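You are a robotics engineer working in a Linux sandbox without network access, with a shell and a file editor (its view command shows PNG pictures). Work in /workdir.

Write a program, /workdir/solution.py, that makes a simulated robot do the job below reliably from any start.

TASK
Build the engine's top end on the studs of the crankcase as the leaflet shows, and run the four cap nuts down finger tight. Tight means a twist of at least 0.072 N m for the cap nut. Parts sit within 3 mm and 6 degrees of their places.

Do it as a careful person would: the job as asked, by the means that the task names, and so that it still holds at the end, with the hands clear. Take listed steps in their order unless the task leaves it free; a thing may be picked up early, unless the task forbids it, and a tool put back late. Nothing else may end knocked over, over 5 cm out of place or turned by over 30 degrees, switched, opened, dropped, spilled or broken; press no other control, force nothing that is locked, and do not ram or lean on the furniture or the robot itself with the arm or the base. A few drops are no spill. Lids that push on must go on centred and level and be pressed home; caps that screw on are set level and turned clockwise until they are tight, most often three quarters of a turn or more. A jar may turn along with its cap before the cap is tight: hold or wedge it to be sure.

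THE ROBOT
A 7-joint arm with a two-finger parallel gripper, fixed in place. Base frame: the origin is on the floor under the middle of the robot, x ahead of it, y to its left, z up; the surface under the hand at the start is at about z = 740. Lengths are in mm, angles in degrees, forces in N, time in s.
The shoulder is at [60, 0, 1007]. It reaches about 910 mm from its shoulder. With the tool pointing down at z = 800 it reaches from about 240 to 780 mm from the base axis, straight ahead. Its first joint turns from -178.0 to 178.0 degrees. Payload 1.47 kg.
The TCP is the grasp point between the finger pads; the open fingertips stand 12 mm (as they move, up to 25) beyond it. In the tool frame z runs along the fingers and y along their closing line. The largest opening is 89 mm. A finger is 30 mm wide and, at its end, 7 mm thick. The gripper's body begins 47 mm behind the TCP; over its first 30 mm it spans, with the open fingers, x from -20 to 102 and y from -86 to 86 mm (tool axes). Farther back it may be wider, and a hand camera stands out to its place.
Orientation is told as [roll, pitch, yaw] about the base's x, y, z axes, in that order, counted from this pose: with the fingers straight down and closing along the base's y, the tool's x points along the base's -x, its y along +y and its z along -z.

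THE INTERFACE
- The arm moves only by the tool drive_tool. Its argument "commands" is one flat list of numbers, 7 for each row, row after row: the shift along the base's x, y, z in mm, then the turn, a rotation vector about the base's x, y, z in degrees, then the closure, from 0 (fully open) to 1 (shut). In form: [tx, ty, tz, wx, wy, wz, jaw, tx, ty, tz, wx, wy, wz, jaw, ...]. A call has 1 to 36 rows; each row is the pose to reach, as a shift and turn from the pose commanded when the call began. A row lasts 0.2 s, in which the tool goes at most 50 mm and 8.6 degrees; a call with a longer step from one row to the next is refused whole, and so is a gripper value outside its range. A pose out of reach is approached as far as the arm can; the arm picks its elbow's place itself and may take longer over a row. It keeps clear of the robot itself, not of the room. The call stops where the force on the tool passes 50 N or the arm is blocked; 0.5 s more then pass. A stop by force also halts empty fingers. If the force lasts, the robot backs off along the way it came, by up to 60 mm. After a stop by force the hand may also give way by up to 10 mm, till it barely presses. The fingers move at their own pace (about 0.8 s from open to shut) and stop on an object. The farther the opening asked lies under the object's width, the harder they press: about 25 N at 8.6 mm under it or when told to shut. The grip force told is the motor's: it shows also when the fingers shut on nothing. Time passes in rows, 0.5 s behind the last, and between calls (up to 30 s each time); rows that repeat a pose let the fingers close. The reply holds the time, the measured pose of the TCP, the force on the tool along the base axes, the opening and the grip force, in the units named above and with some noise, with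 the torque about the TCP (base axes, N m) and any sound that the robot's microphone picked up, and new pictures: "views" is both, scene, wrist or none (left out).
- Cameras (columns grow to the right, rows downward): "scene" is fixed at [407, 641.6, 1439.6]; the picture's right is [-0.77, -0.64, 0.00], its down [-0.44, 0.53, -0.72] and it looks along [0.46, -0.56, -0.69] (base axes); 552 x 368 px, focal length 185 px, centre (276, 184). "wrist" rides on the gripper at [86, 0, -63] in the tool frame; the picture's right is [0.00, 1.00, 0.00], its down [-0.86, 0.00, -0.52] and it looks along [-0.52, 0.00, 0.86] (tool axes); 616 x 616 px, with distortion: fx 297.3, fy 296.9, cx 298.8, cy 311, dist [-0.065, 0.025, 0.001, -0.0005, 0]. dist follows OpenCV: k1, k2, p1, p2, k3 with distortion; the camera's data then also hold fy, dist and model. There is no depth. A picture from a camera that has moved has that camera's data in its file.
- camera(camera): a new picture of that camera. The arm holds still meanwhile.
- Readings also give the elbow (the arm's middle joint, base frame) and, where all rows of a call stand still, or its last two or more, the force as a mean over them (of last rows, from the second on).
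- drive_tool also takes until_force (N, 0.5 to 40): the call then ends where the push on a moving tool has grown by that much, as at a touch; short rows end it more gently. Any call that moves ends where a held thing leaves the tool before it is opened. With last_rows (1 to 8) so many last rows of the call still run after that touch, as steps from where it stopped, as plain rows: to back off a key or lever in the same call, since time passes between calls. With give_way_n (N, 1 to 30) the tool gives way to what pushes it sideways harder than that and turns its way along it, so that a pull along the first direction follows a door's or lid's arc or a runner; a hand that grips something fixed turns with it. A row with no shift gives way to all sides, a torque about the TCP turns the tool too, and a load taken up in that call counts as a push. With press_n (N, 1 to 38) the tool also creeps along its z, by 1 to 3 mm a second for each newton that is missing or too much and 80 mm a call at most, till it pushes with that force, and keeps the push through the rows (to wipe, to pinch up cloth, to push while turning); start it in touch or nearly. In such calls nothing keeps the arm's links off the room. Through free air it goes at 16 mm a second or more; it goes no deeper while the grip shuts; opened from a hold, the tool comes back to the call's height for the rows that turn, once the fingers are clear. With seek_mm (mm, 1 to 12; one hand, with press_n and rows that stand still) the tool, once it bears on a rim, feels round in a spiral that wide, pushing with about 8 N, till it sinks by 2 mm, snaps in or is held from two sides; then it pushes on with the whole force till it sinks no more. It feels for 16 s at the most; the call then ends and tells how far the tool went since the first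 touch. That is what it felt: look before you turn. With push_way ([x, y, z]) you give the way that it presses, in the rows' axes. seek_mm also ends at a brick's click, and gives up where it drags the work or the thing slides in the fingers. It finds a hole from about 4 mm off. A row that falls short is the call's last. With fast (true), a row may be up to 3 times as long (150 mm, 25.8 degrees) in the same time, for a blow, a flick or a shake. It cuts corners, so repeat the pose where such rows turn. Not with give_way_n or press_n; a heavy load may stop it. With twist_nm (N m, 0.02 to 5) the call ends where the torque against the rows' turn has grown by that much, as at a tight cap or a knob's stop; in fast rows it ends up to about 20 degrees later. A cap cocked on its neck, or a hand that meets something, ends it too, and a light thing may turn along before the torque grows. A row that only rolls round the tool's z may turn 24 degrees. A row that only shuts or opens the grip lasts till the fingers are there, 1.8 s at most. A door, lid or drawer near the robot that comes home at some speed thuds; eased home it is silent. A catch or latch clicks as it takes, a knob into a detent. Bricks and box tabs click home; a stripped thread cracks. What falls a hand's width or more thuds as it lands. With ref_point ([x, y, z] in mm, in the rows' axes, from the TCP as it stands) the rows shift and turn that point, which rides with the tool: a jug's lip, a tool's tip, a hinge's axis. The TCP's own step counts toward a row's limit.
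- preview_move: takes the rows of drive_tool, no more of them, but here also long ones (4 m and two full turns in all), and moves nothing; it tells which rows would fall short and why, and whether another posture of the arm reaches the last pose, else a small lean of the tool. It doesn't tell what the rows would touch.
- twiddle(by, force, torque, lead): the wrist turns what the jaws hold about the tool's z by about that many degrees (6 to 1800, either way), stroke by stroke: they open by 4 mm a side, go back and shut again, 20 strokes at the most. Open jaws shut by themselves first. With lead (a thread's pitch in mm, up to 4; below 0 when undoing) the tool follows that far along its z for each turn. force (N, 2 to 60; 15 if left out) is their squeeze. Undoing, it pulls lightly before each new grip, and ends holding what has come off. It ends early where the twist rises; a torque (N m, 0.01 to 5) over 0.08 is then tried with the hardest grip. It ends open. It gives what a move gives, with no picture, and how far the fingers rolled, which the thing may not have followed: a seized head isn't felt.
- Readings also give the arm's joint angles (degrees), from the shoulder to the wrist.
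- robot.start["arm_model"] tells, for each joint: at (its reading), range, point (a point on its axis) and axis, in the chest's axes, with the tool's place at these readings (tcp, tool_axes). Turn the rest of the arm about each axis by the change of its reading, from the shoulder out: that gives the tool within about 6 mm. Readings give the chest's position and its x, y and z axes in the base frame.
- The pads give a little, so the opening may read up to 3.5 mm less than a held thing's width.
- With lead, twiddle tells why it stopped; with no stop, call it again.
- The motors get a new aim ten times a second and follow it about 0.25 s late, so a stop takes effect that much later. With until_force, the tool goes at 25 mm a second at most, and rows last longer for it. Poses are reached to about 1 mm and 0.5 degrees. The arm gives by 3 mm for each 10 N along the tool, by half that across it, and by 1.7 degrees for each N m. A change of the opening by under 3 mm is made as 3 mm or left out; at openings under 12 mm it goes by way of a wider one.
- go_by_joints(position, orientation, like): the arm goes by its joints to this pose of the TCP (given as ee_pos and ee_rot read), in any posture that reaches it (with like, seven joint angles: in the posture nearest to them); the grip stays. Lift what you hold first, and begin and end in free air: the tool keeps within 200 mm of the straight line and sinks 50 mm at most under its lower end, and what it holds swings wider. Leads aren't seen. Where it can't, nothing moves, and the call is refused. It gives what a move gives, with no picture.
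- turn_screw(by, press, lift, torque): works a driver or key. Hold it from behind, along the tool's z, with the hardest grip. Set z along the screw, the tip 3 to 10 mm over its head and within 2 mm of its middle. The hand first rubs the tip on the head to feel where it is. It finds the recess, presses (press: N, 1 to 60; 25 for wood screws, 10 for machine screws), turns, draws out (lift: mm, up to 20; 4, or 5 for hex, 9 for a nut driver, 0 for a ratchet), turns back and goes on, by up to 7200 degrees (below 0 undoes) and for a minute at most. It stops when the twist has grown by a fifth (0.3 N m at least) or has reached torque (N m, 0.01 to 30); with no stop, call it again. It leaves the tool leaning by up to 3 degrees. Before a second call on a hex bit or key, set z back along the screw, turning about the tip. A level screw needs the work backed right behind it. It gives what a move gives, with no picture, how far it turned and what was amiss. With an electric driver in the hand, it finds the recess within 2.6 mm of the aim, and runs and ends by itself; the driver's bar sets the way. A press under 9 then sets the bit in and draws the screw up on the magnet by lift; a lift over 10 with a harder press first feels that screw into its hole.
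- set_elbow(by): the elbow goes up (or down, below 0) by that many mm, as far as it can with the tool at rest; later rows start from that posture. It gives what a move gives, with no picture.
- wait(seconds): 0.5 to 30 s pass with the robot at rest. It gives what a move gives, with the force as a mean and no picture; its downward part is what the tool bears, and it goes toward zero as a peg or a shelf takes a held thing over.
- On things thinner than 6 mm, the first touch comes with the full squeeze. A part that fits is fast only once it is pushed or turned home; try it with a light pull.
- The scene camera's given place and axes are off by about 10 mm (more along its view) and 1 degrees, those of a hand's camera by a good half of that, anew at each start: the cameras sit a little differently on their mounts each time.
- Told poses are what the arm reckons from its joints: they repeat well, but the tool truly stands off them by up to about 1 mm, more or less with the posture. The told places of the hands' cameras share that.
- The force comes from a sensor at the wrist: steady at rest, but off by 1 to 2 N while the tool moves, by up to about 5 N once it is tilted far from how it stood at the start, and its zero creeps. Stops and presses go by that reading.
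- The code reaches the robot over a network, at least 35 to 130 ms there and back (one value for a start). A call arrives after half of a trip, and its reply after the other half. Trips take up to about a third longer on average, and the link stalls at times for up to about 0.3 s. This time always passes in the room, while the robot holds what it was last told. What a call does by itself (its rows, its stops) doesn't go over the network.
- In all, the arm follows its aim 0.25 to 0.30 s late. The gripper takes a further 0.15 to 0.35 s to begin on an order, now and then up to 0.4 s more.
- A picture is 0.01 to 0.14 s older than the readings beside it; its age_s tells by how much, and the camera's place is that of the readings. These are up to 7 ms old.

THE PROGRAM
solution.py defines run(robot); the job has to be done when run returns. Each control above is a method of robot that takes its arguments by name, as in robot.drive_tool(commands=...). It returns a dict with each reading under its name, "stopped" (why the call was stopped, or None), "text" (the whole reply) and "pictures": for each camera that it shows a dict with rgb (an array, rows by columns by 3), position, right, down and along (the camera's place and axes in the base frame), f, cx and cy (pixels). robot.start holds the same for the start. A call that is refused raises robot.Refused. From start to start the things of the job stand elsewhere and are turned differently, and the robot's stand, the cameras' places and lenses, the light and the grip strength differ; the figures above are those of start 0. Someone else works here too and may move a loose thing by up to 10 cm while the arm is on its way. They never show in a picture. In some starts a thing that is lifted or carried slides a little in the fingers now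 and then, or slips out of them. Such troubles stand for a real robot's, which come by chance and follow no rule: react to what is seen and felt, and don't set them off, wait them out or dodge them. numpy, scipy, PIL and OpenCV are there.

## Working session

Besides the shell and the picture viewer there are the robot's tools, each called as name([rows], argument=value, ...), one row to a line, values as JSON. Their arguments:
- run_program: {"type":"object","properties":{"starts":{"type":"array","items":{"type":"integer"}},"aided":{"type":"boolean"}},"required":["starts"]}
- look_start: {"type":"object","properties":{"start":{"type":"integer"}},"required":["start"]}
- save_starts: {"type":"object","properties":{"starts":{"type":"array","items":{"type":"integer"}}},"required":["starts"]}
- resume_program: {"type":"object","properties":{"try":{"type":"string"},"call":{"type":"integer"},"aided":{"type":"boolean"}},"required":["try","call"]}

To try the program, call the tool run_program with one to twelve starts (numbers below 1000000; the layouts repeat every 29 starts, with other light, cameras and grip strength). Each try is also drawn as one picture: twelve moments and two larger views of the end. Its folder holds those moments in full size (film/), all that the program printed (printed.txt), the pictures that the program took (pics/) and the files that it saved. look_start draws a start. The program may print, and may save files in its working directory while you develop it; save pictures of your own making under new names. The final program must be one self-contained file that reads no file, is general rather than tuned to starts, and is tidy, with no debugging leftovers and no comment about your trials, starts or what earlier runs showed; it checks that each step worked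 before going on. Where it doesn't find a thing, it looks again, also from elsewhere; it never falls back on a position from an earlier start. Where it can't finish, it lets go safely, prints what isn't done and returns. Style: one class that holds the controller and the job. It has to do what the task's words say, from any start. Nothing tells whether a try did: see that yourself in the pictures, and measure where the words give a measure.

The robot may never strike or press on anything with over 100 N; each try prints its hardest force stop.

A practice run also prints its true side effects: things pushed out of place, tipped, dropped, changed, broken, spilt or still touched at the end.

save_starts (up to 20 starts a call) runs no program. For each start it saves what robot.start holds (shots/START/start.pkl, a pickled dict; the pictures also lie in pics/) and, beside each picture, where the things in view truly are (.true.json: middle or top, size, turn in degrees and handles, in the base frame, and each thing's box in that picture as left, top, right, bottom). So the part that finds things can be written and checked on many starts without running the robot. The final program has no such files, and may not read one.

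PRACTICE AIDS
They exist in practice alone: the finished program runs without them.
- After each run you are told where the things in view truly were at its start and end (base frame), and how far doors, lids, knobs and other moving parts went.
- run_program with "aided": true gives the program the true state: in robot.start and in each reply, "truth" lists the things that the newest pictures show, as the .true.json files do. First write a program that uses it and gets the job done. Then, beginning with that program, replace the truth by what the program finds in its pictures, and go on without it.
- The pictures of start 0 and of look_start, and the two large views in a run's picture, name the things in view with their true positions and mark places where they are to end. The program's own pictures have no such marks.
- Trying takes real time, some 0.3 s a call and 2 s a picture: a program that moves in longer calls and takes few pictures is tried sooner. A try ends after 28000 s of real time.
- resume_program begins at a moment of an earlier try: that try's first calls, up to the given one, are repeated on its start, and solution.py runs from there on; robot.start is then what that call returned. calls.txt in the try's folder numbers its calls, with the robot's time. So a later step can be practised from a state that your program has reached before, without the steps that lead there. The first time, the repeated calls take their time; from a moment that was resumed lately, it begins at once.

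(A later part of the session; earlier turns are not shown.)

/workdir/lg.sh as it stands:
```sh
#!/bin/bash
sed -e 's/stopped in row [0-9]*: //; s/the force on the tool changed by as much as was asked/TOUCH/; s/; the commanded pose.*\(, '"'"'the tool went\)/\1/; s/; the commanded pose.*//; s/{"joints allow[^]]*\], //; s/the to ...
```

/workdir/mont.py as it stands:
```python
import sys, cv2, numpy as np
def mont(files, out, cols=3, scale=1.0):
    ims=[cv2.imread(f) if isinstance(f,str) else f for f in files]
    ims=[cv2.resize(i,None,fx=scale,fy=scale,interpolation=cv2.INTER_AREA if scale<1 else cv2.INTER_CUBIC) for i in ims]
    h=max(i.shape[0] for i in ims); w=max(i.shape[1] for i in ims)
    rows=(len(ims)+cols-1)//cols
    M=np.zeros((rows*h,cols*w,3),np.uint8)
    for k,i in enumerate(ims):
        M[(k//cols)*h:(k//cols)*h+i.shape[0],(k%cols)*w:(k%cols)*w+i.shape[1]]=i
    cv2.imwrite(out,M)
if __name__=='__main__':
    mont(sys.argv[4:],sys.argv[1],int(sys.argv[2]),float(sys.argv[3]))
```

```bash
cd /workdir; cat src/57_looking.py src/60_grasps.py
```

```text
    # ------------------------------------------------------------------ looking about

    def look(self, point, distance=215.0, slant=28.0, side=None, unlike=()):
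        """A picture of a point: from about that far, that slant and that side, as reach and room allow."""
        skyline, relief, options = self.skyline(), self.relief(), []
        side = heading(self.aim[:3, 0]) if side is None else side
        for turn, tilt, farther in itertools.product(range(-180, 180, 30), range(-30, 51, 10), (0, 45, 100)):
            direction = np.sin(np.radians(tilt)) * bearing(side + turn) + np.cos(np.radians(tilt)) * UP
            cost = abs(abs(tilt) - slant) / 10 + abs(tilt - CAMERA_PITCH) / 40 + farther / 40 + abs(turn) / 100
            cost += 10 * any(angle_between(direction, view.eye[:3, 3] - point) < 35 for view in unlike)
            eye = point + (distance + farther) * direction
            options.append((cost + 6 * (not self.in_sight(relief, eye, point + 4 * UP)), eye, side + turn, tilt))
        for _, *stand in sorted(options, key=first):
            tool = self.camera_pose(*stand)
            if (joints := self.posture(tool)) is not None and self.clears(skyline, tool, joints):
                self.travel(tool)
                return self.snap()
        raise Mishap("there is no place to look from")

    def look_round(self, part, frame, count):
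        """Pairs of pictures of a part; each pair has one from a new side."""
        point = np.r_[self.middle(part, frame)[:2], carry(frame, bulk(part))[:, 2].max()]
        views = [self.look(point)]
        for _ in range(count):
            views.append(self.look(point, unlike=views))
            yield views[-2:]

    def find_stand(self):
        """Looks round for the red plate under the crankcase; its place becomes the middle of the work area."""
        self.overviews.append(self.snap())
        foot, ahead = self.shoulder * (1, 1, 0), heading(self.tool[:3, 3] - self.shoulder)
        for turns in ((-35, 0, 35), (75, -75), (-115, 115)):
            for turn in turns:
                goal = self.camera_pose(foot + 450 * bearing(ahead + turn) + (self.bench + 490) * UP, ahead + turn + 25, 8)
                if self.swing(goal, self.solve(goal)):
                    self.overviews.append(self.snap())
            score, centre, yaw = self.spot_plate(self.overviews)
            if score > 200:
                yaw += 180 * (bearing(yaw + 90) @ (centre - foot) < 0)
                self.area = flat(*centre[:2], self.bench, yaw) @ pose((5, 0, 0))
                self.to_cells = shifted(inverse(self.area), (*AREA, self.bench))
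                return
        raise Mishap("the crankcase is not in sight")

    def spot_plate(self, views):
        """The score, middle and yaw of the best match for the plate's red border."""
        grid = self.lattice(flat(*self.shoulder[:2], self.bench + 8), 800, 800, 4)
        red, count = 0.0, 1e-3
        for view in views:
            shades, seen = self.rectify(view, grid)
            tint = tint_of(shades)
            red, count = red + (seen & (tint[..., 0] > 0.8) & (tint[..., 1] < 0.35)), count + seen
        red, matches = np.minimum(1, 2 * red / count).astype(np.float32), []
        for yaw in range(0, 180, 3):
            local = np.abs(self.lattice(flat(0, 0, 0, -yaw), 140, 140, 4))
            outside = np.maximum(local[..., 0] - 93, local[..., 1] - 72)
            score = cv2.filter2D(red, -1, np.float32(np.abs(outside + 11) < 11) - (np.abs(outside - 15.5) < 9.5))
            matches.append((score.max(), grid.reshape(-1, 3)[score.argmax()], yaw))
        return max(matches, key=first)

    def scan(self):
        """Pictures of the whole work area, from other places each time."""
        shift, views = 45 * (self.scans > 0) * bearing(137 * self.scans), []
        for index, (x, y) in enumerate([(-255, -130), (-255, 130), (-85, 130), (-85, -130),
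                                        (85, -130), (85, 130), (255, 130), (255, -130)]):
            point = carry(self.area, shift + (x, y, 0))
            side = heading(point - self.shoulder) + 70 * (-1) ** (index + self.scans + 1)
            views.append(self.look(point, 385, 8, side))
        self.scans += 1
        return views

    def survey(self):
        """Finds the crankcase, trues the camera, and finds all the parts."""
        self.find_stand()
        beyond = np.arange(-AREA[1], AREA[1] + 1.0)[:, None] + np.zeros(2 * AREA[0] + 1) - 190
        self.ground = np.float32(self.bench + np.clip(beyond / np.tan(np.radians(LEAFLET_LEAN)), 0, LEAFLET_HEIGHT))
        case = Record(part=CRANKCASE, pose=shifted(self.area, DECK * UP))
        self.things, self.built = [case], [case]
        views = self.scan()
        middle = carry(case.pose, (0, 0, 100))
        close = [self.look(middle, side=heading(middle - self.shoulder) + turn) for turn in (-135, -45, 45, 135)]
        self.overviews += views + close
        if self.calibrate(self.overviews) < 200:
            raise Mishap("the pictures have too little in common to true the camera")
        case.pose, share = self.fit_part(close, CRANKCASE, case.pose, (6, 6, 1, 0.1, 0.1, 3), (12, 8, 5, 3, 2))
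        if share < 0.4:
            raise Mishap("the crankcase's deck is not made out")
        self.engine = flat(*case.pose[:2, 3], self.bench + DECK, heading(case.pose[:3, 0]))
        self.take_stock(views + close)
        return True

    def take_stock(self, views):
        """Forgets where the loose things were, and finds them in the pictures."""
        self.things = [thing for thing in self.things if self.on_engine(thing)]
        zone = Record(frame=self.area, half=(400, 320))
        for part in (BLOCK, RACK, *CASTINGS, *GASKETS, CAMSHAFT, NUT, DOWEL):
            count = (4 if part in (NUT, DOWEL) else 1) - sum(thing.part is part for thing in self.things)
            if count:
                self.things += self.detect(views, part, zone, count)
        self.chart_clutter(self.overviews + views)

    def on_engine(self, thing):
        return thing.pose[2, 3] > self.bench + DECK - 15

    def locate(self, thing):
        """Measures a thing from close by."""
        part, middle = thing.part, self.middle(thing.part, thing.pose)
        zone = Record(frame=flat(*middle[:2], self.bench), half=[np.abs(bulk(part)).max() + 25] * 2)
        for views in self.look_round(part, thing.pose, 2):
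            if found := self.detect(views, part, zone, anew=thing):
                thing.pose = found[0].pose
                return
        self.vacant.append(middle)
        raise Mishap(f"the {part.name} is not where it was seen")

    def confirm(self, thing):
        """A last look from between the fingers."""
        seen = self.weigh([self.snap()], thing.part, thing.pose, self.relief([thing]))
        moved = self.middle(thing.part, seen.pose) - self.middle(thing.part, thing.pose)
        if seen.score < 0.5 * thing.part.least or np.linalg.norm(moved[:2]) > 5:
            raise Mishap(f"the {thing.part.name} has been moved")

    def sits(self, thing, seat):
        """Measures a thing that was let go on the engine; True if it is on its seat."""
        part = thing.part
        for views in self.look_round(part, seat, 4):
            score, frame = self.find_fitted(views, part, seat)
            if score > part.least:
                off = self.middle(part, frame) - self.middle(part, seat)
                home = np.hypot(*off[:2]) < 3 and off[2] < 2.3 and angle_between(frame[:3, 2], seat[:3, 2]) < 4.5
                thing.pose = seat if home else frame
                return home
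        self.things.remove(thing)
        raise Mishap(f"the {part.name} is not seen on the engine")

    # ------------------------------------------------------------------ ways to take a thing

    @staticmethod
    def pinch(point, rotation, on_pad, opening, hold, cost, squeeze=0.0, roll=0.0, skew=0.0):
        """A grasp that puts a spot of the pads, given as (x, distance from the tips), at a point.

        A part that is taken with the hand rolled or skewed comes square to the pads as they shut.
        The hand may stay higher by `spare`, and the pads will still cover the point.
        """
        x, depth = on_pad
        askew = spin(skew * UP) @ rotation @ spin((roll, 0, 0))
        down = -askew[2]
        spare = min((depth - 1) / down[2], (13 - x * np.sign(down[0])) / (abs(down[0]) + 1e-6))
        spot = pose((-x, 0, depth + hold / 2 * abs(down[1]) - tip_reach(hold)))
        return Record(tool=pose(point, askew) @ spot, square=pose(point, rotation) @ spot, spare=max(spare, 0.0),
                      opening=opening, hold=hold, widths=(hold, min(hold + 9, FULL_OPEN)), squeeze=squeeze, cost=cost,
                      exact=not (roll or skew))

    def grasps(self, thing):
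        """All the ways to take a thing, with what speaks against each as its cost."""
        if thing.part.profile is None:
            return self.gasket_grasps(thing) if thing.part.tint else self.casting_grasps(thing)
        if thing.part is CAMSHAFT:
            return self.camshaft_grasps(thing)
        return self.standing_grasps(thing) if abs(thing.pose[2, 2]) > 0.7 else self.lying_grasps(thing)

    def gasket_grasps(self, thing):
        """Grasps across the whole gasket, or across the strip at its end; the pads' lower corners hold it."""
        frame, strip = thing.pose, 13 if thing.part is FIRE_GASKET else 10
        for side, lean in itertools.product((0, 180), (0, 20, 35, 39, -20, -35, -45, -52)):
            corner = carry(frame, bearing(side) * 27 * np.sign(lean) - 4.5 * UP if lean else (-5, 0, -4.5))
            on_pad, cost = (15 * np.sign(lean), 0), abs(lean) / 30
            yield self.pinch(corner, frame[:3, :3] @ attitude(side, lean), on_pad, 84, 74, cost, 71)
            if lean:
                yield self.pinch(carry(frame, (38.3 - strip / 2, 0, -5)), frame[:3, :3] @ attitude(side + 90, lean),
                                 on_pad, strip + 10, strip, cost + 3, strip - 4)

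    def casting_grasps(self, thing):
        """Grasps of the cover's body, or of a side wall of the barrel or the head."""
        part, frame = thing.part, thing.pose
        x, y, opening, hold = {BARREL: (0, 33, 37, 26), HEAD: (-6, 32.3, 38, 27), COVER: (-2, 0, 58, 44)}[part]
        leans = (0, 10, -10, 20, -20) + (30, -30, -40) * (part is COVER)
        for side, wall, lean, roll in itertools.product((0, 180), (1, -1), leans, (0, 8, 15) + (22,) * (part is COVER)):
            depth = 17 - 15 * np.sin(np.radians(abs(lean))) - hold / 2 * np.sin(np.radians(roll))
            key = np.clip(depth / 2, 3, 7)
            if y or roll or wall > 0:
                yield self.pinch(carry(frame, (x, wall * y, -key)), frame[:3, :3] @ attitude(side, lean),
                                 (lean / 6, max(depth - key, 2) + abs(lean) / 10), opening, hold,
                                 side / 360 + abs(lean) / 7 + roll / 2.5, roll=roll * wall * (1 if side else -1))

    def camshaft_grasps(self, thing):
        """Grasps end to end, by the lobes, or by the inner bearing."""
        axis = thing.pose[:3, 2]
        level = spin((0, 0, heading(axis))) @ spin((0, angle_between(axis, UP) - 90, 0))
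        for side, lean in itertools.product((0, 180), (0, 15, -15, 30, -30, -45)):
            for x, roll in itertools.product((0, 8, -8), (0, 6, -6)):
                yield self.pinch(carry(thing.pose, (0, 0, -1)), level @ attitude(side + 90, lean), (x, 3), FULL_OPEN, 80,
                                 abs(lean) / 10 + abs(x) / 6 + abs(roll) / 3, roll=roll)
            for (along, hold, cost), roll in itertools.product(((9, 21, 4), (-9, 26, 6)), range(-30, 31, 10)):
                for opening in (hold + 10, hold + 6):
                    yield self.pinch(carry(thing.pose, (0, 0, along)), level @ attitude(side, lean, roll), (0, 6), opening,
                                     hold, cost + side / 360 + abs(lean) / 10 + abs(roll) / 7 + (hold + 10 - opening) / 3)

    def standing_grasps(self, thing):
        """Grasps of a dowel or nut that stands on either end."""
        part, upright = thing.part, thing.pose[2, 2] > 0
        foot = carry(thing.pose, (0, 0, 0 if upright else part.height))
        key, reach, hold = (11.5, 8, 10) if part is DOWEL else (7.5, 4, 13) if upright else (14, 5, 15.5)
        for side, lean, x, roll, play in itertools.product(range(0, 360, 15), (0, 12, -12, 24, -24, 30, -30, 36, -40, -50, -60),
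                                                           (0, 6, -6, 11, -11), (0, 12, -12, 24, -24), (13, 7)):
            if x * lean > -150 and (play < 10 or not roll):
                yield self.pinch(foot + key * UP, attitude(side, lean), (x, reach * np.cos(np.radians(lean))),
                                 hold + play + abs(roll) / 6, hold,
                                 abs(lean) / 20 + abs(x) / 15 + abs(roll) / 5 + (13 - play) / 4, roll=roll)

    def lying_grasps(self, thing):
        """Grasps of a dowel or nut on its side: across its axis, or end to end."""
        part, radius = thing.part, thing.part.profile[0, 1]
        middle, axis = self.middle(part, thing.pose), heading(thing.pose[:3, 2])
        cloud = carry(thing.pose, bulk(part))
        for turn, skew in itertools.product((0, 180, 90, 270), (0, 15, -15, 30, -30, 45, -45)):
            hold = part.height if turn % 180 else 2 * radius
            point = middle if turn % 180 or part is DOWEL else carry(thing.pose, (0, 0, 2))
            closing = bearing(axis + turn + skew + 90)
            spread = (cloud - point) @ closing
            point = point + closing * (spread.min() + spread.max()) / 2
            for lean, x, roll, play in itertools.product((0, 15, -15, 25, -25, 35, -35, -45, -55), (0, 6, -6, 11, -11),
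                                                         (0, 10, -10), (12, 6)):
                if x * lean > -150 and (play < 10 or not roll):
                    yield self.pinch(point, attitude(axis + turn, lean), (x, min(4.0, radius - 1.5)), np.ptp(spread) + play,
                                     hold, abs(lean) / 40 + abs(x) / 15 + abs(roll) / 4 + abs(skew) / 10 + (12 - play) / 4
                                     + turn % 180 / 90, roll=roll, skew=skew)

    # ------------------------------------------------------------------ choosing a grasp

    def play(self, chart, tool, widths, level):
        """The hand's leeway while its fingers go from one opening to another."""
        return min(self.leeway(chart, tool, width, level) for width in widths)

    def room(self, chart, tool, widths):
        """The highest level of margins that the hand keeps at a pose that is free."""
        return next((level - 1 for level in (1, 2, 3) if self.play(chart, tool, widths, level) < 0), 3)

    def reachable(self, chart, tool, width, load=None):
        """Whether the arm can come straight down to a pose, and get there from above the studs."""
        joints = self.posture(tool)
        if joints is None or self.leeway(chart, tool, width, 0, joints) < 0:
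            return False
        way = self.ascent(tool, joints, CRUISE)
        return len(way) > 1 and not way[1].drawn and way[-1].tool[2, 3] >= self.bench + CRUISE and all(
            self.leeway(chart, step.tool, width, 1, step.joints, load) >= 0 for step in way if step.drawn)

    def fit_in(self, chart, thing, grasp):
        """Raises a grasp clear of what is under it, and adds to its cost; False if there is no room for it."""
        widths = grasp.opening, grasp.hold
        lift = max(0.0, 0.5 - self.play(chart, grasp.tool, widths, 0))
        if lift > grasp.spare + 0.5:
            return False
        grasp.tool = shifted(grasp.tool, lift * UP)
        grasp.grip = inverse(shifted(grasp.square, lift * UP)) @ thing.pose
        if thing.part is DOWEL and grasp.grip[2, 2] > 0:
            grasp.grip = grasp.grip @ pose(DOWEL.height * UP, TOOL_DOWN)
        grasp.cost += 3 * lift / (grasp.spare + 1) + (3.0, 1.2, 0.4, 0.0)[self.room(chart, grasp.tool, widths)]
        grasp.cost += 4 * sum(np.all(np.less(gap(grasp.tool, tool), (12, 25))) for tool in self.failed)
        return True

    def choose(self, thing, seat, without=()):
        """The best grasp, or None. Its plan leads onto the seat or, if that is better, to a free place on the bench."""
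        part, chart, sites = thing.part, self.chart([thing, *without]), self.sites(thing)
        queue = sorted((grasp.cost, rank, grasp, False) for rank, grasp in enumerate(self.grasps(thing)))
        plans, best, tried, floor = {}, None, 0, DETOUR * (1 + thing.relaid) * (seat is None)
        while queue and not (best and (queue[0][0] + floor >= best.cost or tried > 25)):
            _, rank, grasp, fitted = heapq.heappop(queue)
            if not fitted:
                if self.fit_in(chart, thing, grasp):
                    heapq.heappush(queue, (grasp.cost, rank, grasp, True))
                continue
            if self.posture(grasp.tool) is None:
                continue
            direct = grasp.exact or part not in (DOWEL, NUT)
            key = (direct, *np.round(grasp.grip[:3, 2:] * (30, 0.7)).flat) if part in (DOWEL, NUT) else rank
            if key not in plans:
                plans[key] = self.plan(chart, thing, seat if direct else None, sites, grasp.grip, grasp.widths)
                tried += best is not None
            if plan := plans[key]:
                grasp.cost, grasp.seats = grasp.cost + plan.cost, plan.seats
                if (not best or grasp.cost < best.cost) and self.reachable(chart, grasp.tool, grasp.opening,
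                                                                           carry(grasp.grip, bulk(part))):
                    best = grasp
        return best

    def plan(self, chart, thing, seat, sites, grip, widths):
        """What is best done with a thing in this grip, or None; each setting down makes the next one dearer."""
        seating = None if seat is None else self.seating(chart, thing.part, seat, grip, widths)
        detour = DETOUR * (1 + thing.relaid)
        if seating and seating.cost < detour:
            return seating
        parking = self.parking(chart, thing.part, sites, grip, widths)
        if parking:
            parking.cost += detour
        return min(filter(None, (seating, parking)), key=lambda plan: plan.cost, default=None)

    def seating(self, chart, part, seat, grip, widths):
        """The best way to bring a held part down onto its seat: the part's pose there, and how far it must fall."""
        entry, least, best = self.entry_height(part, seat), DOWEL_FALL * (part is DOWEL), None
        if part is NUT and (angle_between(grip[:3, 2], -UP) > 4 or np.hypot(*grip[:2, 3]) > 2.5):
            return None
        for turn in range(0, 360, 15) if part in (DOWEL, NUT) else (0,):
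            target = seat @ flat(0, 0, 0, turn)
            above = shifted(target, entry * UP) @ inverse(grip)
            falls = [max(least, entry - self.play(chart, above, widths, level)) for level in (0, 1)]
            cost = (falls[0] - least) / (4 if part.tint else 12) + min(falls[1] - falls[0], 20) / 30
            if falls[0] > entry - 6 or best and cost >= best.cost:
                continue
            low = shifted(target, falls[0] * UP) @ inverse(grip)
            joints = self.posture(shifted(above, HOVER * UP))
            if joints is not None and (lower := self.posture(low, joints)) is not None:
                cost += abs(joints[6]) / 200
                if (not best or cost < best.cost) and self.leeway(chart, low, widths[1], 0, lower) > -0.1:
                    best = Record(seats=True, target=target, fall=falls[0], entry=entry, cost=cost)
        return best

    def entry_height(self, part, seat):
        """How far over its seat a part is when it meets the studs' tips."""
        return self.engine[2, 3] + STUD_TIP - carry(seat, bulk(part))[:, 2].min()

    def sites(self, thing):
        """A few free, level places to set a thing down; for a gasket, the free places on the rack."""
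        part, relief = thing.part, self.relief([thing])
        if part.tint:
            places = [rack.pose @ flat(0, y, part.height, yaw) @ pose((12.4, 0, 0))
                      for rack in self.things if rack.part is RACK for y in (-112, 0, 112) for yaw in (0, 180)]
            return [place for place in places if gap(place, thing.pose)[0] > 50
                    and self.lookup(relief, carry(place, bulk(part))).max() < place[2, 3] - part.height + 0.3]
        grid = self.lattice(self.area, *AREA, 4)
        heights = cv2.dilate(relief, disc(2))[::4, ::4] - self.bench
        radius = (np.linalg.norm(bulk(part)[:, :2], axis=1).max() if part.profile is None else part.height) / 4
        level = heights - cv2.erode(heights, disc(0.6 * radius + 4)) < 1
        free = cv2.dilate(heights, disc(radius + 5)) < heights + 1
        inside = cv2.erode(self.bench_top[::4, ::4], disc(radius + 6)) > 0
        reach = np.linalg.norm((grid - self.shoulder)[..., :2], axis=-1)
        room = cv2.distanceTransform(np.uint8(heights < 30), cv2.DIST_L2, 5) * 4
        merit = 10 + np.minimum(room, 130) / 40 - np.maximum(np.abs(reach - 480) - 80, 0) / 40
        merit += np.minimum(cv2.distanceTransform(np.uint8(level & free), cv2.DIST_L2, 5), 5) / 5
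        merit -= np.linalg.norm(grid - thing.pose[:3, 3], axis=-1) / 400
        merit *= level & free & inside & (heights < 14) & (np.abs(reach - 490) < 190)
        return [pose(grid[top] + heights[top] * UP) for top in peaks(merit, 15, 1)[:4]]

    def parking(self, chart, part, sites, grip, widths):
        """The best way to set a held part down: the tool's pose, and the part's pose once it has come to rest."""
        axis, options = TOOL_DOWN @ grip[:3, 2], []
        hinge = unit(np.cross(axis, UP) + (0, 1e-6, 0))
        for rank, site in enumerate(sites):
            if part.tint:
                options.append((np.linalg.norm(site[:3, 3] - self.shoulder) / 200 - 2, site @ inverse(grip)))
                continue
            for (tilt, cost), side in itertools.product(RESTS.get(part, {0: 0}).items(), range(0, 360, 45)):
                tool = pose(rotation=spin(side * UP) @ spin(hinge * (angle_between(axis, UP) - tilt)) @ TOOL_DOWN)
                cloud = carry(tool @ grip, bulk(part))
                tool = shifted(tool, site[:3, 3] - np.r_[cloud[:, :2].mean(0), cloud[:, 2].min()])
                options.append((cost + rank / 3, tool))
        ranked = []
        for cost, tool in options:
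            drop = max(0.3, -self.play(chart, tool, widths, 1))
            if drop < (20 if part in (DOWEL, NUT) else 5):
                ranked.append((cost + drop / 8, shifted(tool, drop * UP), drop))
        for cost, tool, drop in sorted(ranked, key=first):
            if self.reachable(chart, tool, widths[1], carry(grip, bulk(part))):
                return Record(seats=False, tool=tool, rest=shifted(tool @ grip, -drop * UP), cost=cost)
        return None
```

```bash
cd /workdir; cat src/65_dragging.py src/70_handling.py src/80_job.py
```

```text
    # ------------------------------------------------------------------ drawing a thing out of a tight place

    def touches(self, chart, thing):
        """Costs and poses of the shut hand with its fingertips on a thing's top; the cheapest first."""
        top = np.r_[self.middle(thing.part, thing.pose)[:2], carry(thing.pose, bulk(thing.part))[:, 2].max()]
        tops = carry(thing.pose, TOUCH_SPOTS[thing.part]) if thing.part in TOUCH_SPOTS else [top]
        options = []
        for side, lean, roll in itertools.product(range(0, 360, 15), (0, 10, -10, 20, -20, -30, -45), range(-24, 25, 8)):
            rotation = attitude(side, lean, roll)
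            for top, spot in itertools.product(tops, itertools.product((-13, 0, 13), (-5, 0, 5))):
                lowest = rotation[2, :2] @ spot + np.abs(rotation[2, :2]) @ (13, 5) < 0.1
                if lowest or thing.part in (DOWEL, NUT) and np.hypot(lean, roll) < 25:
                    tool = pose(top, rotation) @ pose(-np.r_[spot, tip_reach(0)])
                    if self.leeway(chart, tool, 0, 0) > 1:
                        tight = (3.0, 1.2, 0.4, 0.0)[self.room(chart, tool, [0])]
                        options.append((np.hypot(lean, roll) / 8 + np.linalg.norm(spot) / 15 + tight, tool))
        return sorted(options, key=first)

    def slides(self, thing):
        """The shifts that are open to a thing; first those that end in the open and within easy reach."""
        relief, middle = self.relief([thing]), self.middle(thing.part, thing.pose)
        cloud = carry(thing.pose, bulk(thing.part))
        foot, core = cloud[:, 2].min(), middle + 0.6 * (cloud - middle)
        room = cv2.distanceTransform(np.uint8(relief < foot + 18), cv2.DIST_L2, 5)
        options = []
        for way in range(0, 360, 10):
            for length in range(3, 41 if thing.part.profile is not None else 91, 3):
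                shift = length * bearing(way)
                under = self.lookup(relief, core + shift)
                if under.max() > foot + 3.5 or not self.lookup(self.bench_top, core + 1.3 * shift).all():
                    break
                far = max(np.linalg.norm((middle + shift - self.shoulder)[:2]) - 650, 0)
                cost = far / 3 + length / 10 + 4 * (under.min() < foot - 4) - min(self.lookup(room, core + shift).min(), 40)
                options.append((cost, shift))
        return [shift for _, shift in sorted(options, key=first)]

    def dragging(self, thing):
        """The hand's pose and the shift for a drag; if possible one after which the thing can be taken."""
        chart, plans = self.chart([thing]), []
        usable = (touch for touch in self.touches(chart, thing) if self.reachable(chart, touch[1], 0))
        touches = list(itertools.islice(usable, 60))
        for shift in self.slides(thing):
            if any(np.linalg.norm(shift - other) < 0.35 * np.linalg.norm(shift) for _, other in plans):
                continue
            for _, tool in sorted(touches, key=lambda touch: touch[0] + 8 * abs(touch[1][:3, 2] @ unit(shift))):
                if all(self.leeway(chart, shifted(tool, part * shift), 0, 0) > 0 for part in (0.33, 0.67, 1)) \
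                        and self.reachable(chart, shifted(tool, shift), 0):
                    plans.append((tool, shift))
                    if self.choose(Record(part=thing.part, pose=shifted(thing.pose, shift), relaid=0), None, [thing]):
                        return plans[-1]
                    break
            if len(plans) > 5:
                break
        if not plans:
            raise Mishap(f"the {thing.part.name} can't be got at")
        return plans[0]

    def drag(self, thing):
        """Draws a thing along with the shut fingertips pressed lightly on its top."""
        if thing.part.tint or self.on_engine(thing):
            raise Mishap(f"the {thing.part.name} can't be got at")
        tool, shift = self.dragging(thing)
        press = 6.0 if thing.part in (BARREL, HEAD) else 1.7
        self.set_width(0)
        self.lower_by_steps(self.approach(shifted(tool, 6 * UP)))
        if self.glide(shifted(tool, -3 * UP), 1.5, until_force=2) or self.tool[2, 3] > tool[2, 3] + 4:
            raise Mishap(f"the fingertips do not find the top of the {thing.part.name}")
        start = self.tool
        self.glide(shifted(start, -press * UP), 2)
        self.glide(shifted(self.aim, shift), 3, until_force=9 + 2 * press)
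        thing.pose = shifted(thing.pose, (self.tool[:3, 3] - start[:3, 3]) * (1, 1, 0))
        self.rise()

    # ------------------------------------------------------------------ handling

    def take(self, thing, grasp):
        name = thing.part.name
        self.set_width(grasp.opening)
        path = self.approach(grasp.tool)
        self.failed.append(grasp.tool)
        self.lower_by_steps(path[:-1])
        if not self.on_engine(thing):
            self.confirm(thing)
        if self.close_in(grasp.tool) > 2.5:
            raise Mishap(f"something is in the fingers' way to the {name}")
        self.set_width(grasp.squeeze)
        least = max(grasp.hold - 5, grasp.squeeze + 1.2)
        if not least < self.width < grasp.hold + 7:
            self.set_width(grasp.opening)
            raise Mishap(f"the fingers did not get the {name}")
        self.things.remove(thing)
        self.held = Record(thing=thing, grip=grasp.grip, least=least, widths=grasp.widths)
        if not self.rise():
            self.let_go(self.tool @ grasp.grip)
            raise Mishap(f"the {name} does not come free")
        self.failed.pop()

    def let_go(self, frame):
        """Opens the fingers and leaves the thing, which is taken to be at that pose."""
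        held, self.held = self.held, None
        self.set_width(held.widths[1])
        held.thing.pose = frame
        self.things.append(held.thing)
        self.rise()

    def inspect(self):
        """Measures how the held thing sits in the fingers; of a slim one, too little shows."""
        held, part = self.held, self.held.thing.part
        if part.profile is not None and self.width < 40:
            return
        view, fits = self.snap(), []
        for start in [np.zeros(3)] + [6 * bearing(angle)[[0, 2, 1]] for angle in range(0, 360, 60)]:
            frame, share = self.fit_part([view], part, self.tool @ shifted(held.grip, start), (3, 1, 3, 3, 5, 4),
                                         (10, 6, 4, 2, 2), self.tool)
            fits.append((share - 0.06 * start.any(), inverse(self.tool) @ frame))
        share, grip = max(fits, key=first)
        if share > 0.45 and (part in CASTINGS or gap(grip, held.grip)[0] > 2.5):
            held.grip = grip

    def put_down(self):
        """Sets the held thing down at a free place."""
        held, thing = self.held, self.held.thing
        plan = self.parking(self.chart(), thing.part, self.sites(thing), held.grip, held.widths)
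        if plan is None:
            raise Mishap(f"there is no place to set the {thing.part.name} down")
        self.lower_by_steps(self.approach(plan.tool)[:-1])
        if self.close_in(plan.tool) > 12:
            raise Mishap(f"the place for the {thing.part.name} is not free")
        thing.relaid += 1
        self.let_go(plan.rest)

    def put_on(self, seat):
        """Brings the held part down the studs; False if it sits in the fingers so that this can't be done."""
        held = self.held
        part, chart = held.thing.part, self.chart()
        for measured in (False, True):
            plan = self.seating(chart, part, seat, held.grip, held.widths)
            if plan is None:
                return False
            goal = plan.target @ inverse(held.grip)
            self.travel(shifted(goal, (plan.entry + HOVER) * UP))
            if not measured:
                self.inspect()
        self.settle(shifted(goal, (plan.entry + 8) * UP), 10)
        if part is NUT:
            self.start_nut(shifted(goal, plan.entry * UP))
            self.run_down(seat)
        else:
            self.lower(goal[2, 3] + plan.fall)
            if self.tool[2, 3] > goal[2, 3] + max(plan.fall + 10, plan.entry - 20):
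                raise Mishap(f"the {part.name} does not go onto the studs")
        self.let_go(seat)
        return True

    def lower(self, height):
        """Takes the tool down to a height; where the held part bears on a rim, feels for the way in."""
        for _ in range(3):
            if self.glide(shifted(self.aim, (height - self.aim[2, 3]) * UP), 5, until_force=5):
                break
            if self.tool[2, 3] > height + 2:
                self.feel()
            if self.tool[2, 3] < height + 2:
                break

    def feel(self):
        self.pause(3, press_n=9, seek_mm=3, push_way=[0, 0, -1])
        self.aim = self.tool
        self.check_hold()

    def start_nut(self, entry):
        """Sets the held nut on its stud's tip."""
        self.glide(shifted(entry, -3.5 * UP), 1, until_force=4)
        if self.tool[2, 3] > entry[2, 3] - 1.2:
            self.feel()
        off = self.tool[:3, 3] - entry[:3, 3]
        if off[2] > -1.2 or np.hypot(*off[:2]) > 2.5:
            raise Mishap("the cap nut does not find its stud")

    def turn_nut(self, by):
        """Turns the nut between the fingers; returns why that stopped, if it did."""
        axis = self.aim
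        stopped = self.call("twiddle", by=by, force=15, torque=NUT_TWIST * (1 if by > 0 else 2),
                            lead=np.sign(by).item())["stopped"]
        self.aim, self.jaw = self.tool, 1 - self.width / FULL_OPEN if self.width > 17 else 1.0
        if not stopped:
            self.settle(shifted(axis, (self.tool[2, 3] - axis[2, 3]) * UP), 5)
        return stopped

    def run_down(self, seat):
        """Turns the nut until it is tight. One that binds high up is undone, and one that doesn't take is lifted off."""
        start = self.tool[2, 3]
        for _ in range(7):
            stopped = self.turn_nut(720)
            if self.tool[2, 3] < start - NUT_TRAVEL - 3 or stopped and self.tool[2, 3] > start - NUT_TRAVEL / 2:
                break
            if stopped and self.tight(stopped):
                return
        self.turn_nut(-min(1800, 360 * (start - self.tool[2, 3] + 1)))
        self.set_width(0)
        self.check_hold()
        raise Mishap("the cap nut does not run down")

    @staticmethod
    def tight(stopped):
        twist = re.search(r"([\d.]+) N m", stopped)
        return "torque asked for" in stopped or bool(twist) and float(twist[1]) > 0.8 * NUT_TWIST

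    # ------------------------------------------------------------------ the job

    def loose(self):
        return [thing for thing in self.things if thing not in self.built and thing.part not in (BLOCK, RACK)]

    def select(self, part, seat):
        """The thing of a kind that is easiest to bring to a seat; first of all one that is on the engine."""
        things = [thing for thing in self.loose() if thing.part is part]
        if not things:
            raise Mishap(f"no {part.name} is in sight")

        def trouble(thing):
            grasp = self.choose(thing, seat)
            return not self.on_engine(thing), grasp.cost - 3 * thing.relaid if grasp else np.inf

        return min(things, key=trouble) if len(things) > 1 else things[0]

    def riders(self, thing):
        """The loose things that lie on a gasket."""
        def rides(other):
            cloud = carry(inverse(thing.pose) @ other.pose, bulk(other.part))
            over = (np.abs(cloud[:, 0] + 12.4) < 53) & (np.abs(cloud[:, 1]) < 39)
            return other.part.profile is not None and over.any() and cloud[:, 2].mean() > -1

        return [other for other in self.loose() if thing.part.tint and rides(other)]

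    def hindrance(self, thing, seat, spared):
        """The loose thing that keeps the hand from another, if there is one."""
        near = sorted((other for other in self.loose() if other not in spared and gap(thing.pose, other.pose)[0] < 200),
                      key=lambda other: gap(thing.pose, other.pose)[0])
        if near and self.choose(thing, seat, near):
            return next(other for count, other in enumerate(near, 1) if self.choose(thing, seat, near[:count]))
        return None

    def move(self, thing, seat=None, spared=()):
        """One move toward bringing a thing onto a seat or, with none, to a free place. True if it was put on the seat."""
        if not self.on_engine(thing):
            self.locate(thing)
        riders, spared = self.riders(thing), (thing, *spared)
        if not riders and (grasp := self.choose(thing, seat)):
            self.take(thing, grasp)
            if grasp.seats and self.put_on(seat):
                return True
            self.put_down()
        elif other := riders[0] if riders else self.hindrance(thing, seat, spared):
            self.move(other, None, spared)
        else:
            self.drag(thing)
        return False

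    def shut_in(self, thing):
        """Whether the stack will make a thing hard to get at by the time that it is needed."""
        turn = max(index for index, (part, _) in enumerate(STACK) if part is thing.part)
        stack = [Record(part=part, pose=self.engine @ seat) for part, seat in STACK[:turn] if part in CASTINGS]
        if not stack or thing.relaid or gap(thing.pose, self.engine)[0] > 400:
            return False
        present, costs = self.things, []
        for standing in ([], stack):
            self.things = [other for other in present if other.part in (CRANKCASE, BLOCK, RACK)] + standing
            grasp = self.choose(thing, None if thing.part.profile is not None else self.engine @ STACK[turn][1])
            costs.append(grasp.cost if grasp else np.inf)
        self.things = present
        return costs[1] >= costs[0] + 3

    def tidy(self):
        """Moves a thing that would be shut in; True if there is none."""
        thing = next(filter(self.shut_in, self.loose()), None)
        if thing:
            self.move(thing)
        return thing is None

    def advance(self, part, seat):
        """Moves one thing: a part onto its seat, or what must be moved first. True once the part sits."""
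        thing = self.select(part, seat)
        if not self.move(thing, seat):
            return False
        if not self.sits(thing, seat):
            print(f"the {part.name} has stuck over its seat; trying again")
            return False
        self.built.append(thing)
        return True

    def free_hand(self):
        self.rise()
        if self.held:
            self.put_down()

    def recover(self):
        """Gets the hand free and empty, and looks everything over again."""
        try:
            self.free_hand()
        finally:
            self.take_stock(self.scan())

    def persist(self, step, remedy, tries):
        """Repeats a step until it returns True, with the remedy after each mishap."""
        upset = None
        for _ in range(tries):
            try:
                if upset:
                    remedy()
                upset = None
                if step():
                    return
            except Mishap as mishap:
                upset = mishap
                print(f"{mishap}; trying again")
        raise Mishap(str(upset or "the part does not come to sit"))

    def install(self, part, seat):
        self.persist(lambda: self.advance(part, seat), self.recover, 14)

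    def work(self):
        try:
            self.persist(self.survey, lambda: None, 3)
            try:
                self.persist(self.tidy, self.recover, 10)
            except Mishap:
                self.recover()
            for part, seat in STACK:
                self.install(part, self.engine @ seat)
            print("The top end is built and its four cap nuts are tight.")
        except Mishap as mishap:
            left = ", ".join(part.name for part, _ in STACK[max(len(self.built) - 1, 0):])
            print(f"Stopped: {mishap}. Not fitted: {left}.")
            if self.engine is not None:
                with contextlib.suppress(Mishap):
                    self.free_hand()


def run(robot):
    cv2.setNumThreads(1)
    TopEndBuilder(robot).work()
```

```bash
cd /workdir; cat dev/log.py; cat off.py | head -80; ./lg.sh runs/033_start5/log.txt | cut -c1-135 | head -70
```

```text
import pickle, time, traceback, json, os, sys
T0=time.time()
LOG=open("log.txt","w")
_print=print
np.set_printoptions(precision=1,suppress=True,linewidth=200)
def print(*a): _print(*a,file=LOG,flush=True)
class Spy:
    def __init__(s,robot): s.r=robot; s.start=robot.start; s.Refused=robot.Refused; s.n=0; s.calls=open('moves.txt','w')
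    def __getattr__(s,name):
        f=getattr(s.r,name)
        def g(**k):
            s.n+=1; r=f(**k); o={a:b for a,b in k.items() if a!='commands'}
            _print(s.n,name,len(k.get('commands',[]))//7,o,'t',r.get('t'),r.get('ee_pos'),r.get('ee_rot'),'F',r.get('mean force',r.get('wrist_force')),'w',r.get('gripper_width'),r.get('gripper_force'),'q',r.get('joint angles'),file=s.calls,flush=True)
            snd=[(a,b) for a,b in r.items() if 'sound' in a and b]
            if r.get('stopped') or snd or 'seek_mm' in k or name=='twiddle':
                extra={a:b for a,b in r.items() if a not in ('t','ee_pos','ee_rot','wrist_force','ft_torque','gripper_width','gripper_force','joint angles','elbow','text','pictures','truth','stopped','mean force') and not a.startswith('chest')}
                print('      #%d %s z%.1f F%s w%.1f'%(s.n,name[:5],r['ee_pos'][2],r['wrist_force'],r['gripper_width']),str(r.get('stopped'))[:150],extra or '')
                _print(r['text'],file=s.calls,flush=True)
            return r
        return g
TRUE={BASE_GASKET:('base gasket',12.4),FIRE_GASKET:('fire ring gasket',12.4),COVER_GASKET:('cover gasket',12.4),BARREL:('new cylinder barrel',7.9),HEAD:('new cylinder head',7.9),COVER:('finned cam cover',12.4),DOWEL:('hollow dowel',0),NUT:('cap nut',0),CAMSHAFT:('new camshaft',0),BLOCK:('dowel block',0),RACK:('gasket rest',0)}
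class Dev(TopEndBuilder):
    tag=''
    def __init__(s,robot):
        s.meta=[]; s.truth=[]
        super().__init__(Spy(robot))
    def say(s,*a): print('%4.0f'%s.reply['t'],*a)
    def snap(s):
        v=super().snap(); s.truth=s.reply.get('truth') or []; v.n=s.robot.n
        s.meta.append(dict(n=s.robot.n,tag=s.tag,told=v.told,tool=v.tool,width=v.width,lens=v.lens,dist=v.dist,truth=s.truth,joints=s.joints,
             held=s.held and (s.held.thing.part.name,s.held.grip),things=[(t.part.name,t.pose,t in s.built) for t in s.things],info=getattr(s,'info',None)))
        s.dump(); return v
    def dump(s):
        pickle.dump(dict(meta=s.meta,mount=s.mount,told_axes=s.told_axes,area=s.area,engine=s.engine,start={k:v for k,v in s.robot.start.items() if k!='pictures'}),open('meta.pk','wb'))
    def err(s,part,F):
        if part not in TRUE: return ''
        name,off=TRUE[part]; c=s.middle(part,F) if part.profile is not None else carry(F,(-off,0,-part.height/2))
        T=[t for t in s.truth if t['name']==name]
        if not T: return ''
        t=min(T,key=lambda t:np.linalg.norm(c-t['centre']))
        return 'true-est %s tilt %s/%.0f'%(s.engine[:3,:3].T@(t['centre']-c),t.get('tilt'),angle_between(F[:3,2],UP))+(' yaw %.1f'%wrap(t['yaw']-heading(F[:3,0] if part.profile is None else F[:3,2])) if part not in(DOWEL,NUT) else '')
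    def where(s,t): return '%s %s r%.0f'%(t.part.name,np.round(carry(inverse(s.area),t.pose[:3,3])).astype(int).tolist(),np.linalg.norm((t.pose[:3,3]-s.shoulder)[:2]))
    def survey(s):
        s.tag='survey'; super().survey(); s.say('engine',s.engine[:3,3],round(heading(s.engine[:3,0]),2)); return True
    def calibrate(s,V):
        n=super().calibrate(V); s.say('cal',n); return n
    def take_stock(s,V):
        super().take_stock(V); s.say('stock',' '.join('%s%.2f'%(t.part.name[0]+t.part.name[-1],t.score) for t in s.things if t not in s.built))
        pickle.dump((s.ground,s.bench_top),open('ground.pk','wb'))
    def scan(s):
        s.tag='scan'; return super().scan()
    def locate(s,t):
        s.tag='locate'; s.info=(t.part.name,t.pose); old=t.pose; super().locate(t); s.say('  locate',s.where(t),'moved %.1f'%gap(old,t.pose)[0],s.err(t.part,t.pose))
    def take(s,t,g):
        s.tag='confirm'; s.info=(t.part.name,t.pose)
        s.say('  take',t.part.name,'lean %.0f roll %.0f open %.0f cost %.1f'%(-np.degrees(np.arcsin(g.tool[2,0])),np.degrees(np.arcsin(g.tool[2,1])),g.opening,g.cost),'seat' if g.seats else 'PARK')
        super().take(t,g); s.say('  held w%.1f'%s.width,'q',s.joints.round())
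    def weigh(s,V,p,g,r):
        t=super().weigh(V,p,g,r)
        if s.tag=='confirm': s.say('  confirm %.2f'%t.score,s.middle(p,t.pose)-s.middle(p,g),s.err(p,g))
        return t
    def find_fitted(s,V,p,seat):
        sc,F=super().find_fitted(V,p,seat); s.say('  fitted %.2f'%sc,s.engine[:3,:3].T@(s.middle(p,F)-s.middle(p,seat)),'tilt %.1f'%angle_between(F[:3,2],seat[:3,2])); return sc,F
    def dragging(s,t):
        T,d=super().dragging(t); s.say('  DRAG',s.where(t),d,T[2,:2]); return T,d
    def shut_in(s,t):
        r=super().shut_in(t)
        if r: s.say('shut in',s.where(t))
        return r
    def swing(s,g,q):
        r=super().swing(g,q)
        if not r: s.say('  swing refused')
        return r
    def inspect(s):
        s.tag='inspect'; g=s.held.grip; p=s.held.thing.part
        if p.profile is not None and s.width<40: s.snap()
        super().inspect(); h=s.held.grip
        s.say('  inspect',h[:3,3]-g[:3,3],turn_of(h@inverse(g)),s.err(p,s.tool@h),'q',s.joints.round())
    def lower(s,h):
        super().lower(h); s.say('  lowered to %+.1f'%(s.tool[2,3]-h),s.force)
    def put_down(s):
        t=s.held.thing; super().put_down(); s.say('  parked',s.where(t))
    def sits(s,t,seat):
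        s.tag='sits'; s.info=(t.part.name,seat); r=super().sits(t,seat); s.say('  sits',r,s.err(t.part,seat)); return r
    def install(s,p,seat):
        s.say('==',p.name,'#%d'%s.robot.n,'real %.0f'%(time.time()-T0)); super().install(p,seat)
def run(robot):
    t0=time.time(); cv2.setNumThreads(1)
    try: Dev(robot).work()
    except Exception: print(traceback.format_exc())
    print('real',round(time.time()-t0),'cpu',round(time.process_time()),'MB',__import__('resource').getrusage(0).ru_maxrss//1024)
import pickle,glob,sys,time,importlib
from lib import *
import lib
def _setarea(s,k,v):
    object.__setattr__(s,k,v)
    if k=='area' and v is not None: object.__setattr__(s,'to_cells',shifted(inverse(v),(*AREA,740.)))
TopEndBuilder.__setattr__=_setarea
def mkview(b,rgb,**k):
    v=b.develop(b.expose(rgb,**k)); v.rgb=rgb; return v
np.set_printoptions(precision=2,suppress=True,linewidth=200)
from mont import mont
def load(n):
    f=sorted(glob.glob('/workdir/runs/*_start%d/survey.pk'%n))[-1]
    D=pickle.load(open(f,'rb'))
    class R: start=D['start']; Refused=RuntimeError
    b=TopEndBuilder(R); b.mount=D['mount']; b.told_axes=D['told_axes']; b.V=D['V']; b.TR=D['TR']; b.E=D['E']; b.m0=D['m0']
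    b.V=[mkview(b,v.rgb,lens=v.lens,dist=v.dist,told=v.told,tool=v.tool,width=v.width) for v in b.V]
    return b
def have(): return sorted({int(f.split('start')[1].split('/')[0]) for f in glob.glob('/workdir/runs/*/survey.pk')})
def save(name,rgb): cv2.imwrite('/workdir/v/'+name+'.png',np.ascontiguousarray(rgb[:,:,::-1]))
def tile(ims,cols):
    ims=list(ims)
    h=max(i.shape[0] for i in ims); w=max(i.shape[1] for i in ims)
    ims=[np.pad(i,((0,h-i.shape[0]),(0,w-i.shape[1]),(0,0))) for i in ims]
    while len(ims)%cols: ims.append(np.zeros_like(ims[0]))
    return np.vstack([np.hstack(ims[k:k+cols]) for k in range(0,len(ims),cols)])
def oldview(b,f):
    D=pickle.load(open(f,'rb')); p=D['pic']
    told=Rotation.from_matrix(np.array([p['right'],p['down'],p['along']]).T).as_matrix()
    tool=pose(D['ee_pos'],Rotation.from_euler('xyz',D['ee_rot'],degrees=True).as_matrix()@TOOL_DOWN)
    lens=np.array([[p['f'],0,p['cx']],[0,p['fy'],p['cy']],[0,0,1]])
    return b.develop(Record(rgb=np.ascontiguousarray(p['rgb']),lens=lens,dist=np.array(p['dist'],float),told=pose(tool[:3,3],told),tool=tool,width=D['width']))
def rect(b,v,F,hx,hy,step=.2,grid=10):
    P=b.lattice(F,hx,hy,step); im=b.sample(v.rgb,b.project(v,P),cv2.INTER_CUBIC).copy()
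    if grid:
        for x in np.arange(-(hx//grid)*grid,hx,grid):
            for y in np.arange(-(hy//grid)*grid,hy,grid): cv2.circle(im,(int(round((x+hx)/step)),int(round((y+hy)/step))),2 if x or y else 4,(0,255,255),-1)
    return im[::-1]
def draw(b,v,P,im=None,col=(255,0,255),sc=1):
    im=cv2.resize(v.rgb,None,fx=sc,fy=sc,interpolation=cv2.INTER_CUBIC) if im is None else im
    for p in b.project(v,P):
        cv2.circle(im,tuple(np.round(((p+.5)*sc-.5)*16).astype(int).tolist()),12,col,-1,cv2.LINE_AA,4)
    return im
NAMES={'base gasket':(BASE_GASKET,12.4),'fire ring gasket':(FIRE_GASKET,12.4),'cover gasket':(COVER_GASKET,12.4),'new cylinder barrel':(BARREL,7.9),'new cylinder head':(HEAD,7.9),'finned cam cover':(COVER,12.4)}
def truepose(t):
    return flat(*t['centre'][:2],t['foot_top_z'][1],t['yaw'])@pose((NAMES[t['name']][1],0,0))
class Plot:
    def __init__(s,x0,x1,y0,y1,w=500,h=400,g=.2):
        s.r=(x0,x1,y0,y1); s.im=np.full((h,w,3),255,np.uint8); s.w,s.h=w,h
        for x in np.arange(np.ceil(x0/g)*g,x1,g): a=s.p(x,y0); cv2.line(s.im,(a[0],0),(a[0],h),(220,)*3); cv2.putText(s.im,'%.1f'%x,(a[0],h-3),0,.35,(0,0,0))
        for y in np.arange(np.ceil(y0/g)*g,y1,g): a=s.p(x0,y); cv2.line(s.im,(0,a[1]),(w,a[1]),(220,)*3); cv2.putText(s.im,'%.1f'%y,(0,a[1]),0,.35,(0,0,0))
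    def p(s,x,y): x0,x1,y0,y1=s.r; return int((x-x0)/(x1-x0)*s.w),int((y1-y)/(y1-y0)*s.h)
    def dots(s,X,Y,c):
        for x,y in zip(X,Y): cv2.circle(s.im,s.p(x,y),1,c,-1)
PARTS={'base gasket':BASE_GASKET,'fire ring gasket':FIRE_GASKET,'cover gasket':COVER_GASKET,'new cylinder barrel':BARREL,'new cylinder head':HEAD,'finned cam cover':COVER,'hollow dowel':DOWEL,'cap nut':NUT,'new camshaft':CAMSHAFT,'dowel block':BLOCK,'gasket rest':RACK}
def truecentre(b,t):
    if t.part.profile is not None: return b.middle(t.part,t.pose)
    off={BARREL.name:7.9,HEAD.name:7.9,BLOCK.name:0,RACK.name:0}.get(t.part.name,12.4)
    return carry(t.pose,(-off,0,-t.part.height/2))
def compare(b,t,TR):
    c=truecentre(b,t); T=[q for q in TR if PARTS.get(q['name']) is t.part]
    if not T: return None,None
    q=min(T,key=lambda q:np.linalg.norm(q['centre']-c)); return c-q['centre'],q
BY={p.name:p for p in list(PARTS.values())+[CRANKCASE]}
def run(name):
    d=sorted(glob.glob('/workdir/runs/%s'%name))[-1]
    D=pickle.load(open(d+'/meta.pk','rb'))
    class R: start=D['start']; Refused=RuntimeError
    b=TopEndBuilder(R); b.mount,b.told_axes,b.area,b.engine=D['mount'],D['told_axes'],D['area'],D['engine']; b.M=D['meta']; b.dir=d
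    for m,f in zip(b.M,sorted(glob.glob(d+'/pics/*_wrist.png'),key=lambda f:int(f.split('/')[-1].split('_')[0]))[1:]): m['file']=f
    b.ground,b.bench_top=pickle.load(open(d+'/ground.pk','rb'))
    return b
def getview(b,m):
    f=m['file']
    v=mkview(b,np.ascontiguousarray(cv2.imread(f)[:,:,::-1]),lens=m['lens'],dist=m['dist'],told=m['told'],tool=m['tool'],width=m['width']); v.n=m['n']; return v
def state(b,m):
    b.things=[Record(part=BY[k],pose=p,relaid=0) for k,p,_ in m['things']]; b.built=[t for t,(_,_,x) in zip(b.things,m['things']) if x]
    b.tool=b.aim=m['tool']; b.joints=m['joints']; b.width=m['width']
def crop(b,v,P,half=40,size=300):
    c=b.project(v,np.asarray(P,float)); st=v.lens[0,0]/carry(inverse(v.eye),P)[2]*2*half/size
  90 cal 3169
  90 stock bk0.99 rk0.75 bl0.93 hd0.98 cr0.95 bt0.87 ft0.85 ct0.95 ct0.68 ct0.91 ct0.89 ct0.89 ct0.86 dl0.79 dl0.77 dl0.72 dl0.64
  90 engine [479.7 400.4 840. ] -89.98
  90 == dowel #43 real 281
 131   locate dowel [0, 144, -1] r688 moved 0.7 e [ 0.  -0.   0.5] tilt 0/1
 131   take dowel lean -0 roll 0 open 23 cost 5.9 seat
 142   confirm 0.77 [-0.3 -0.2 -0.2] e [ 0.  -0.   0.5] tilt 0/1
 150   held w10.0
 154   inspect [0. 0. 0.] [0. 0. 0.] e [0.6 0.4 0.8] tilt 1/0
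 160   lowered to -0.6 [-0.2 -0.1 -0.2]
 175   fitted 0.93 [ 0.  0. -1.] tilt 0.0
 175   sits True e [0.4 0.3 0. ] tilt 3/0
 175 == dowel #78 real 372
 193   locate dowel [89, 104, 0] r605 moved 0.4 e [-0.1  0.   0.4] tilt 0/1
 193   take dowel lean -0 roll 0 open 23 cost 5.9 seat
 204   confirm 0.87 [-0.5  0.1 -0.3] e [-0.1  0.   0.4] tilt 0/1
 212   held w10.0
 217   inspect [0. 0. 0.] [0. 0. 0.] e [0.2 0.6 0.2] tilt 1/0
 223   lowered to -0.4 [-0.1 -0.4 -0.2]
 238   fitted 0.52 [0. 0. 0.] tilt 0.0
 238   sits True e [0.4 0.3 0. ] tilt 4/0
 238 == base gasket #115 real 430
the base gasket is not where it was seen; trying again
 313 stock bk0.96 rk0.72 bl0.94 hd0.99 cr0.93 bt0.86 ft0.87 ct0.94 ct0.68 ct0.91 ct0.86 ct0.85 ct0.76 dl0.80 dl0.70
the base gasket is not where it was seen; trying again
 412 stock bk0.98 rk0.77 bl0.92 hd0.99 cr0.95 bt0.85 ft0.87 ct0.94 ct0.70 ct0.92 ct0.89 ct0.87 ct0.85 dl0.76 dl0.69
the base gasket is not where it was seen; trying again
 502 stock bk0.96 rk0.74 bl0.93 hd0.99 cr0.95 bt0.87 ft0.88 ct0.95 ct0.71 ct0.91 ct0.89 ct0.86 ct0.85 dl0.78 dl0.69
the base gasket is not where it was seen; trying again
 597 stock bk0.96 rk0.78 bl0.88 hd0.99 cr0.93 bt0.84 ft0.86 ct0.94 ct0.67 ct0.91 ct0.88 ct0.89 ct0.85 dl0.73 dl0.67
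the base gasket is not where it was seen; trying again
 697 stock bk0.98 rk0.73 bl0.94 hd0.99 cr0.92 bt0.87 ft0.88 ct0.93 ct0.67 ct0.91 ct0.89 ct0.89 ct0.87 dl0.68 dl0.56
the base gasket is not where it was seen; trying again
 800 stock bk0.92 rk0.69 bl0.91 hd0.98 cr0.97 bt0.86 ft0.87 ct0.94 ct0.67 ct0.91 ct0.86 ct0.80 ct0.67 dl0.76 dl0.76
the base gasket is not where it was seen; trying again
 890 stock bk0.99 rk0.78 bl0.95 hd0.99 cr0.91 bt0.87 ft0.87 ct0.94 ct0.67 ct0.91 ct0.88 ct0.87 ct0.85 dl0.69 dl0.67
the base gasket is not where it was seen; trying again
 993 stock bk0.99 rk0.81 bl0.93 hd0.98 cr0.93 bt0.84 ft0.87 ct0.94 ct0.70 ct0.92 ct0.88 ct0.88 ct0.84 dl0.75 dl0.72
the base gasket is not where it was seen; trying again
1090 stock bk0.96 rk0.77 bl0.94 hd0.99 cr0.93 bt0.86 ft0.86 ct0.94 ct0.67 ct0.90 ct0.87 ct0.84 ct0.85 dl0.73 dl0.71
the base gasket is not where it was seen; trying again
1181 stock bk0.98 rk0.77 bl0.94 hd0.99 cr0.96 bt0.85 ft0.86 ct0.94 ct0.69 ct0.91 ct0.89 ct0.86 ct0.85 dl0.77 dl0.70
the base gasket is not where it was seen; trying again
1270 stock bk0.98 rk0.75 bl0.93 hd0.99 cr0.94 bt0.85 ft0.88 ct0.94 ct0.70 ct0.90 ct0.87 ct0.78 ct0.64 dl0.80 dl0.68
the base gasket is not where it was seen; trying again
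1371 stock bk0.97 rk0.76 bl0.92 hd0.99 cr0.91 bt0.86 ft0.87 ct0.94 ct0.67 ct0.90 ct0.86 ct0.86 ct0.83 dl0.64 dl0.67
the base gasket is not where it was seen; trying again
1466 stock bk0.98 rk0.77 bl0.94 hd0.98 cr0.94 bt0.86 ft0.87 ct0.95 ct0.67 ct0.92 ct0.88 ct0.85 ct0.85 dl0.71 dl0.62
the base gasket is not where it was seen; trying again
Stopped: the base gasket is not where it was seen. Not fitted: base gasket, barrel, dowel, dowel, fire ring gasket, head, camshaft, cov
real 1777 cpu 370 MB 335
```

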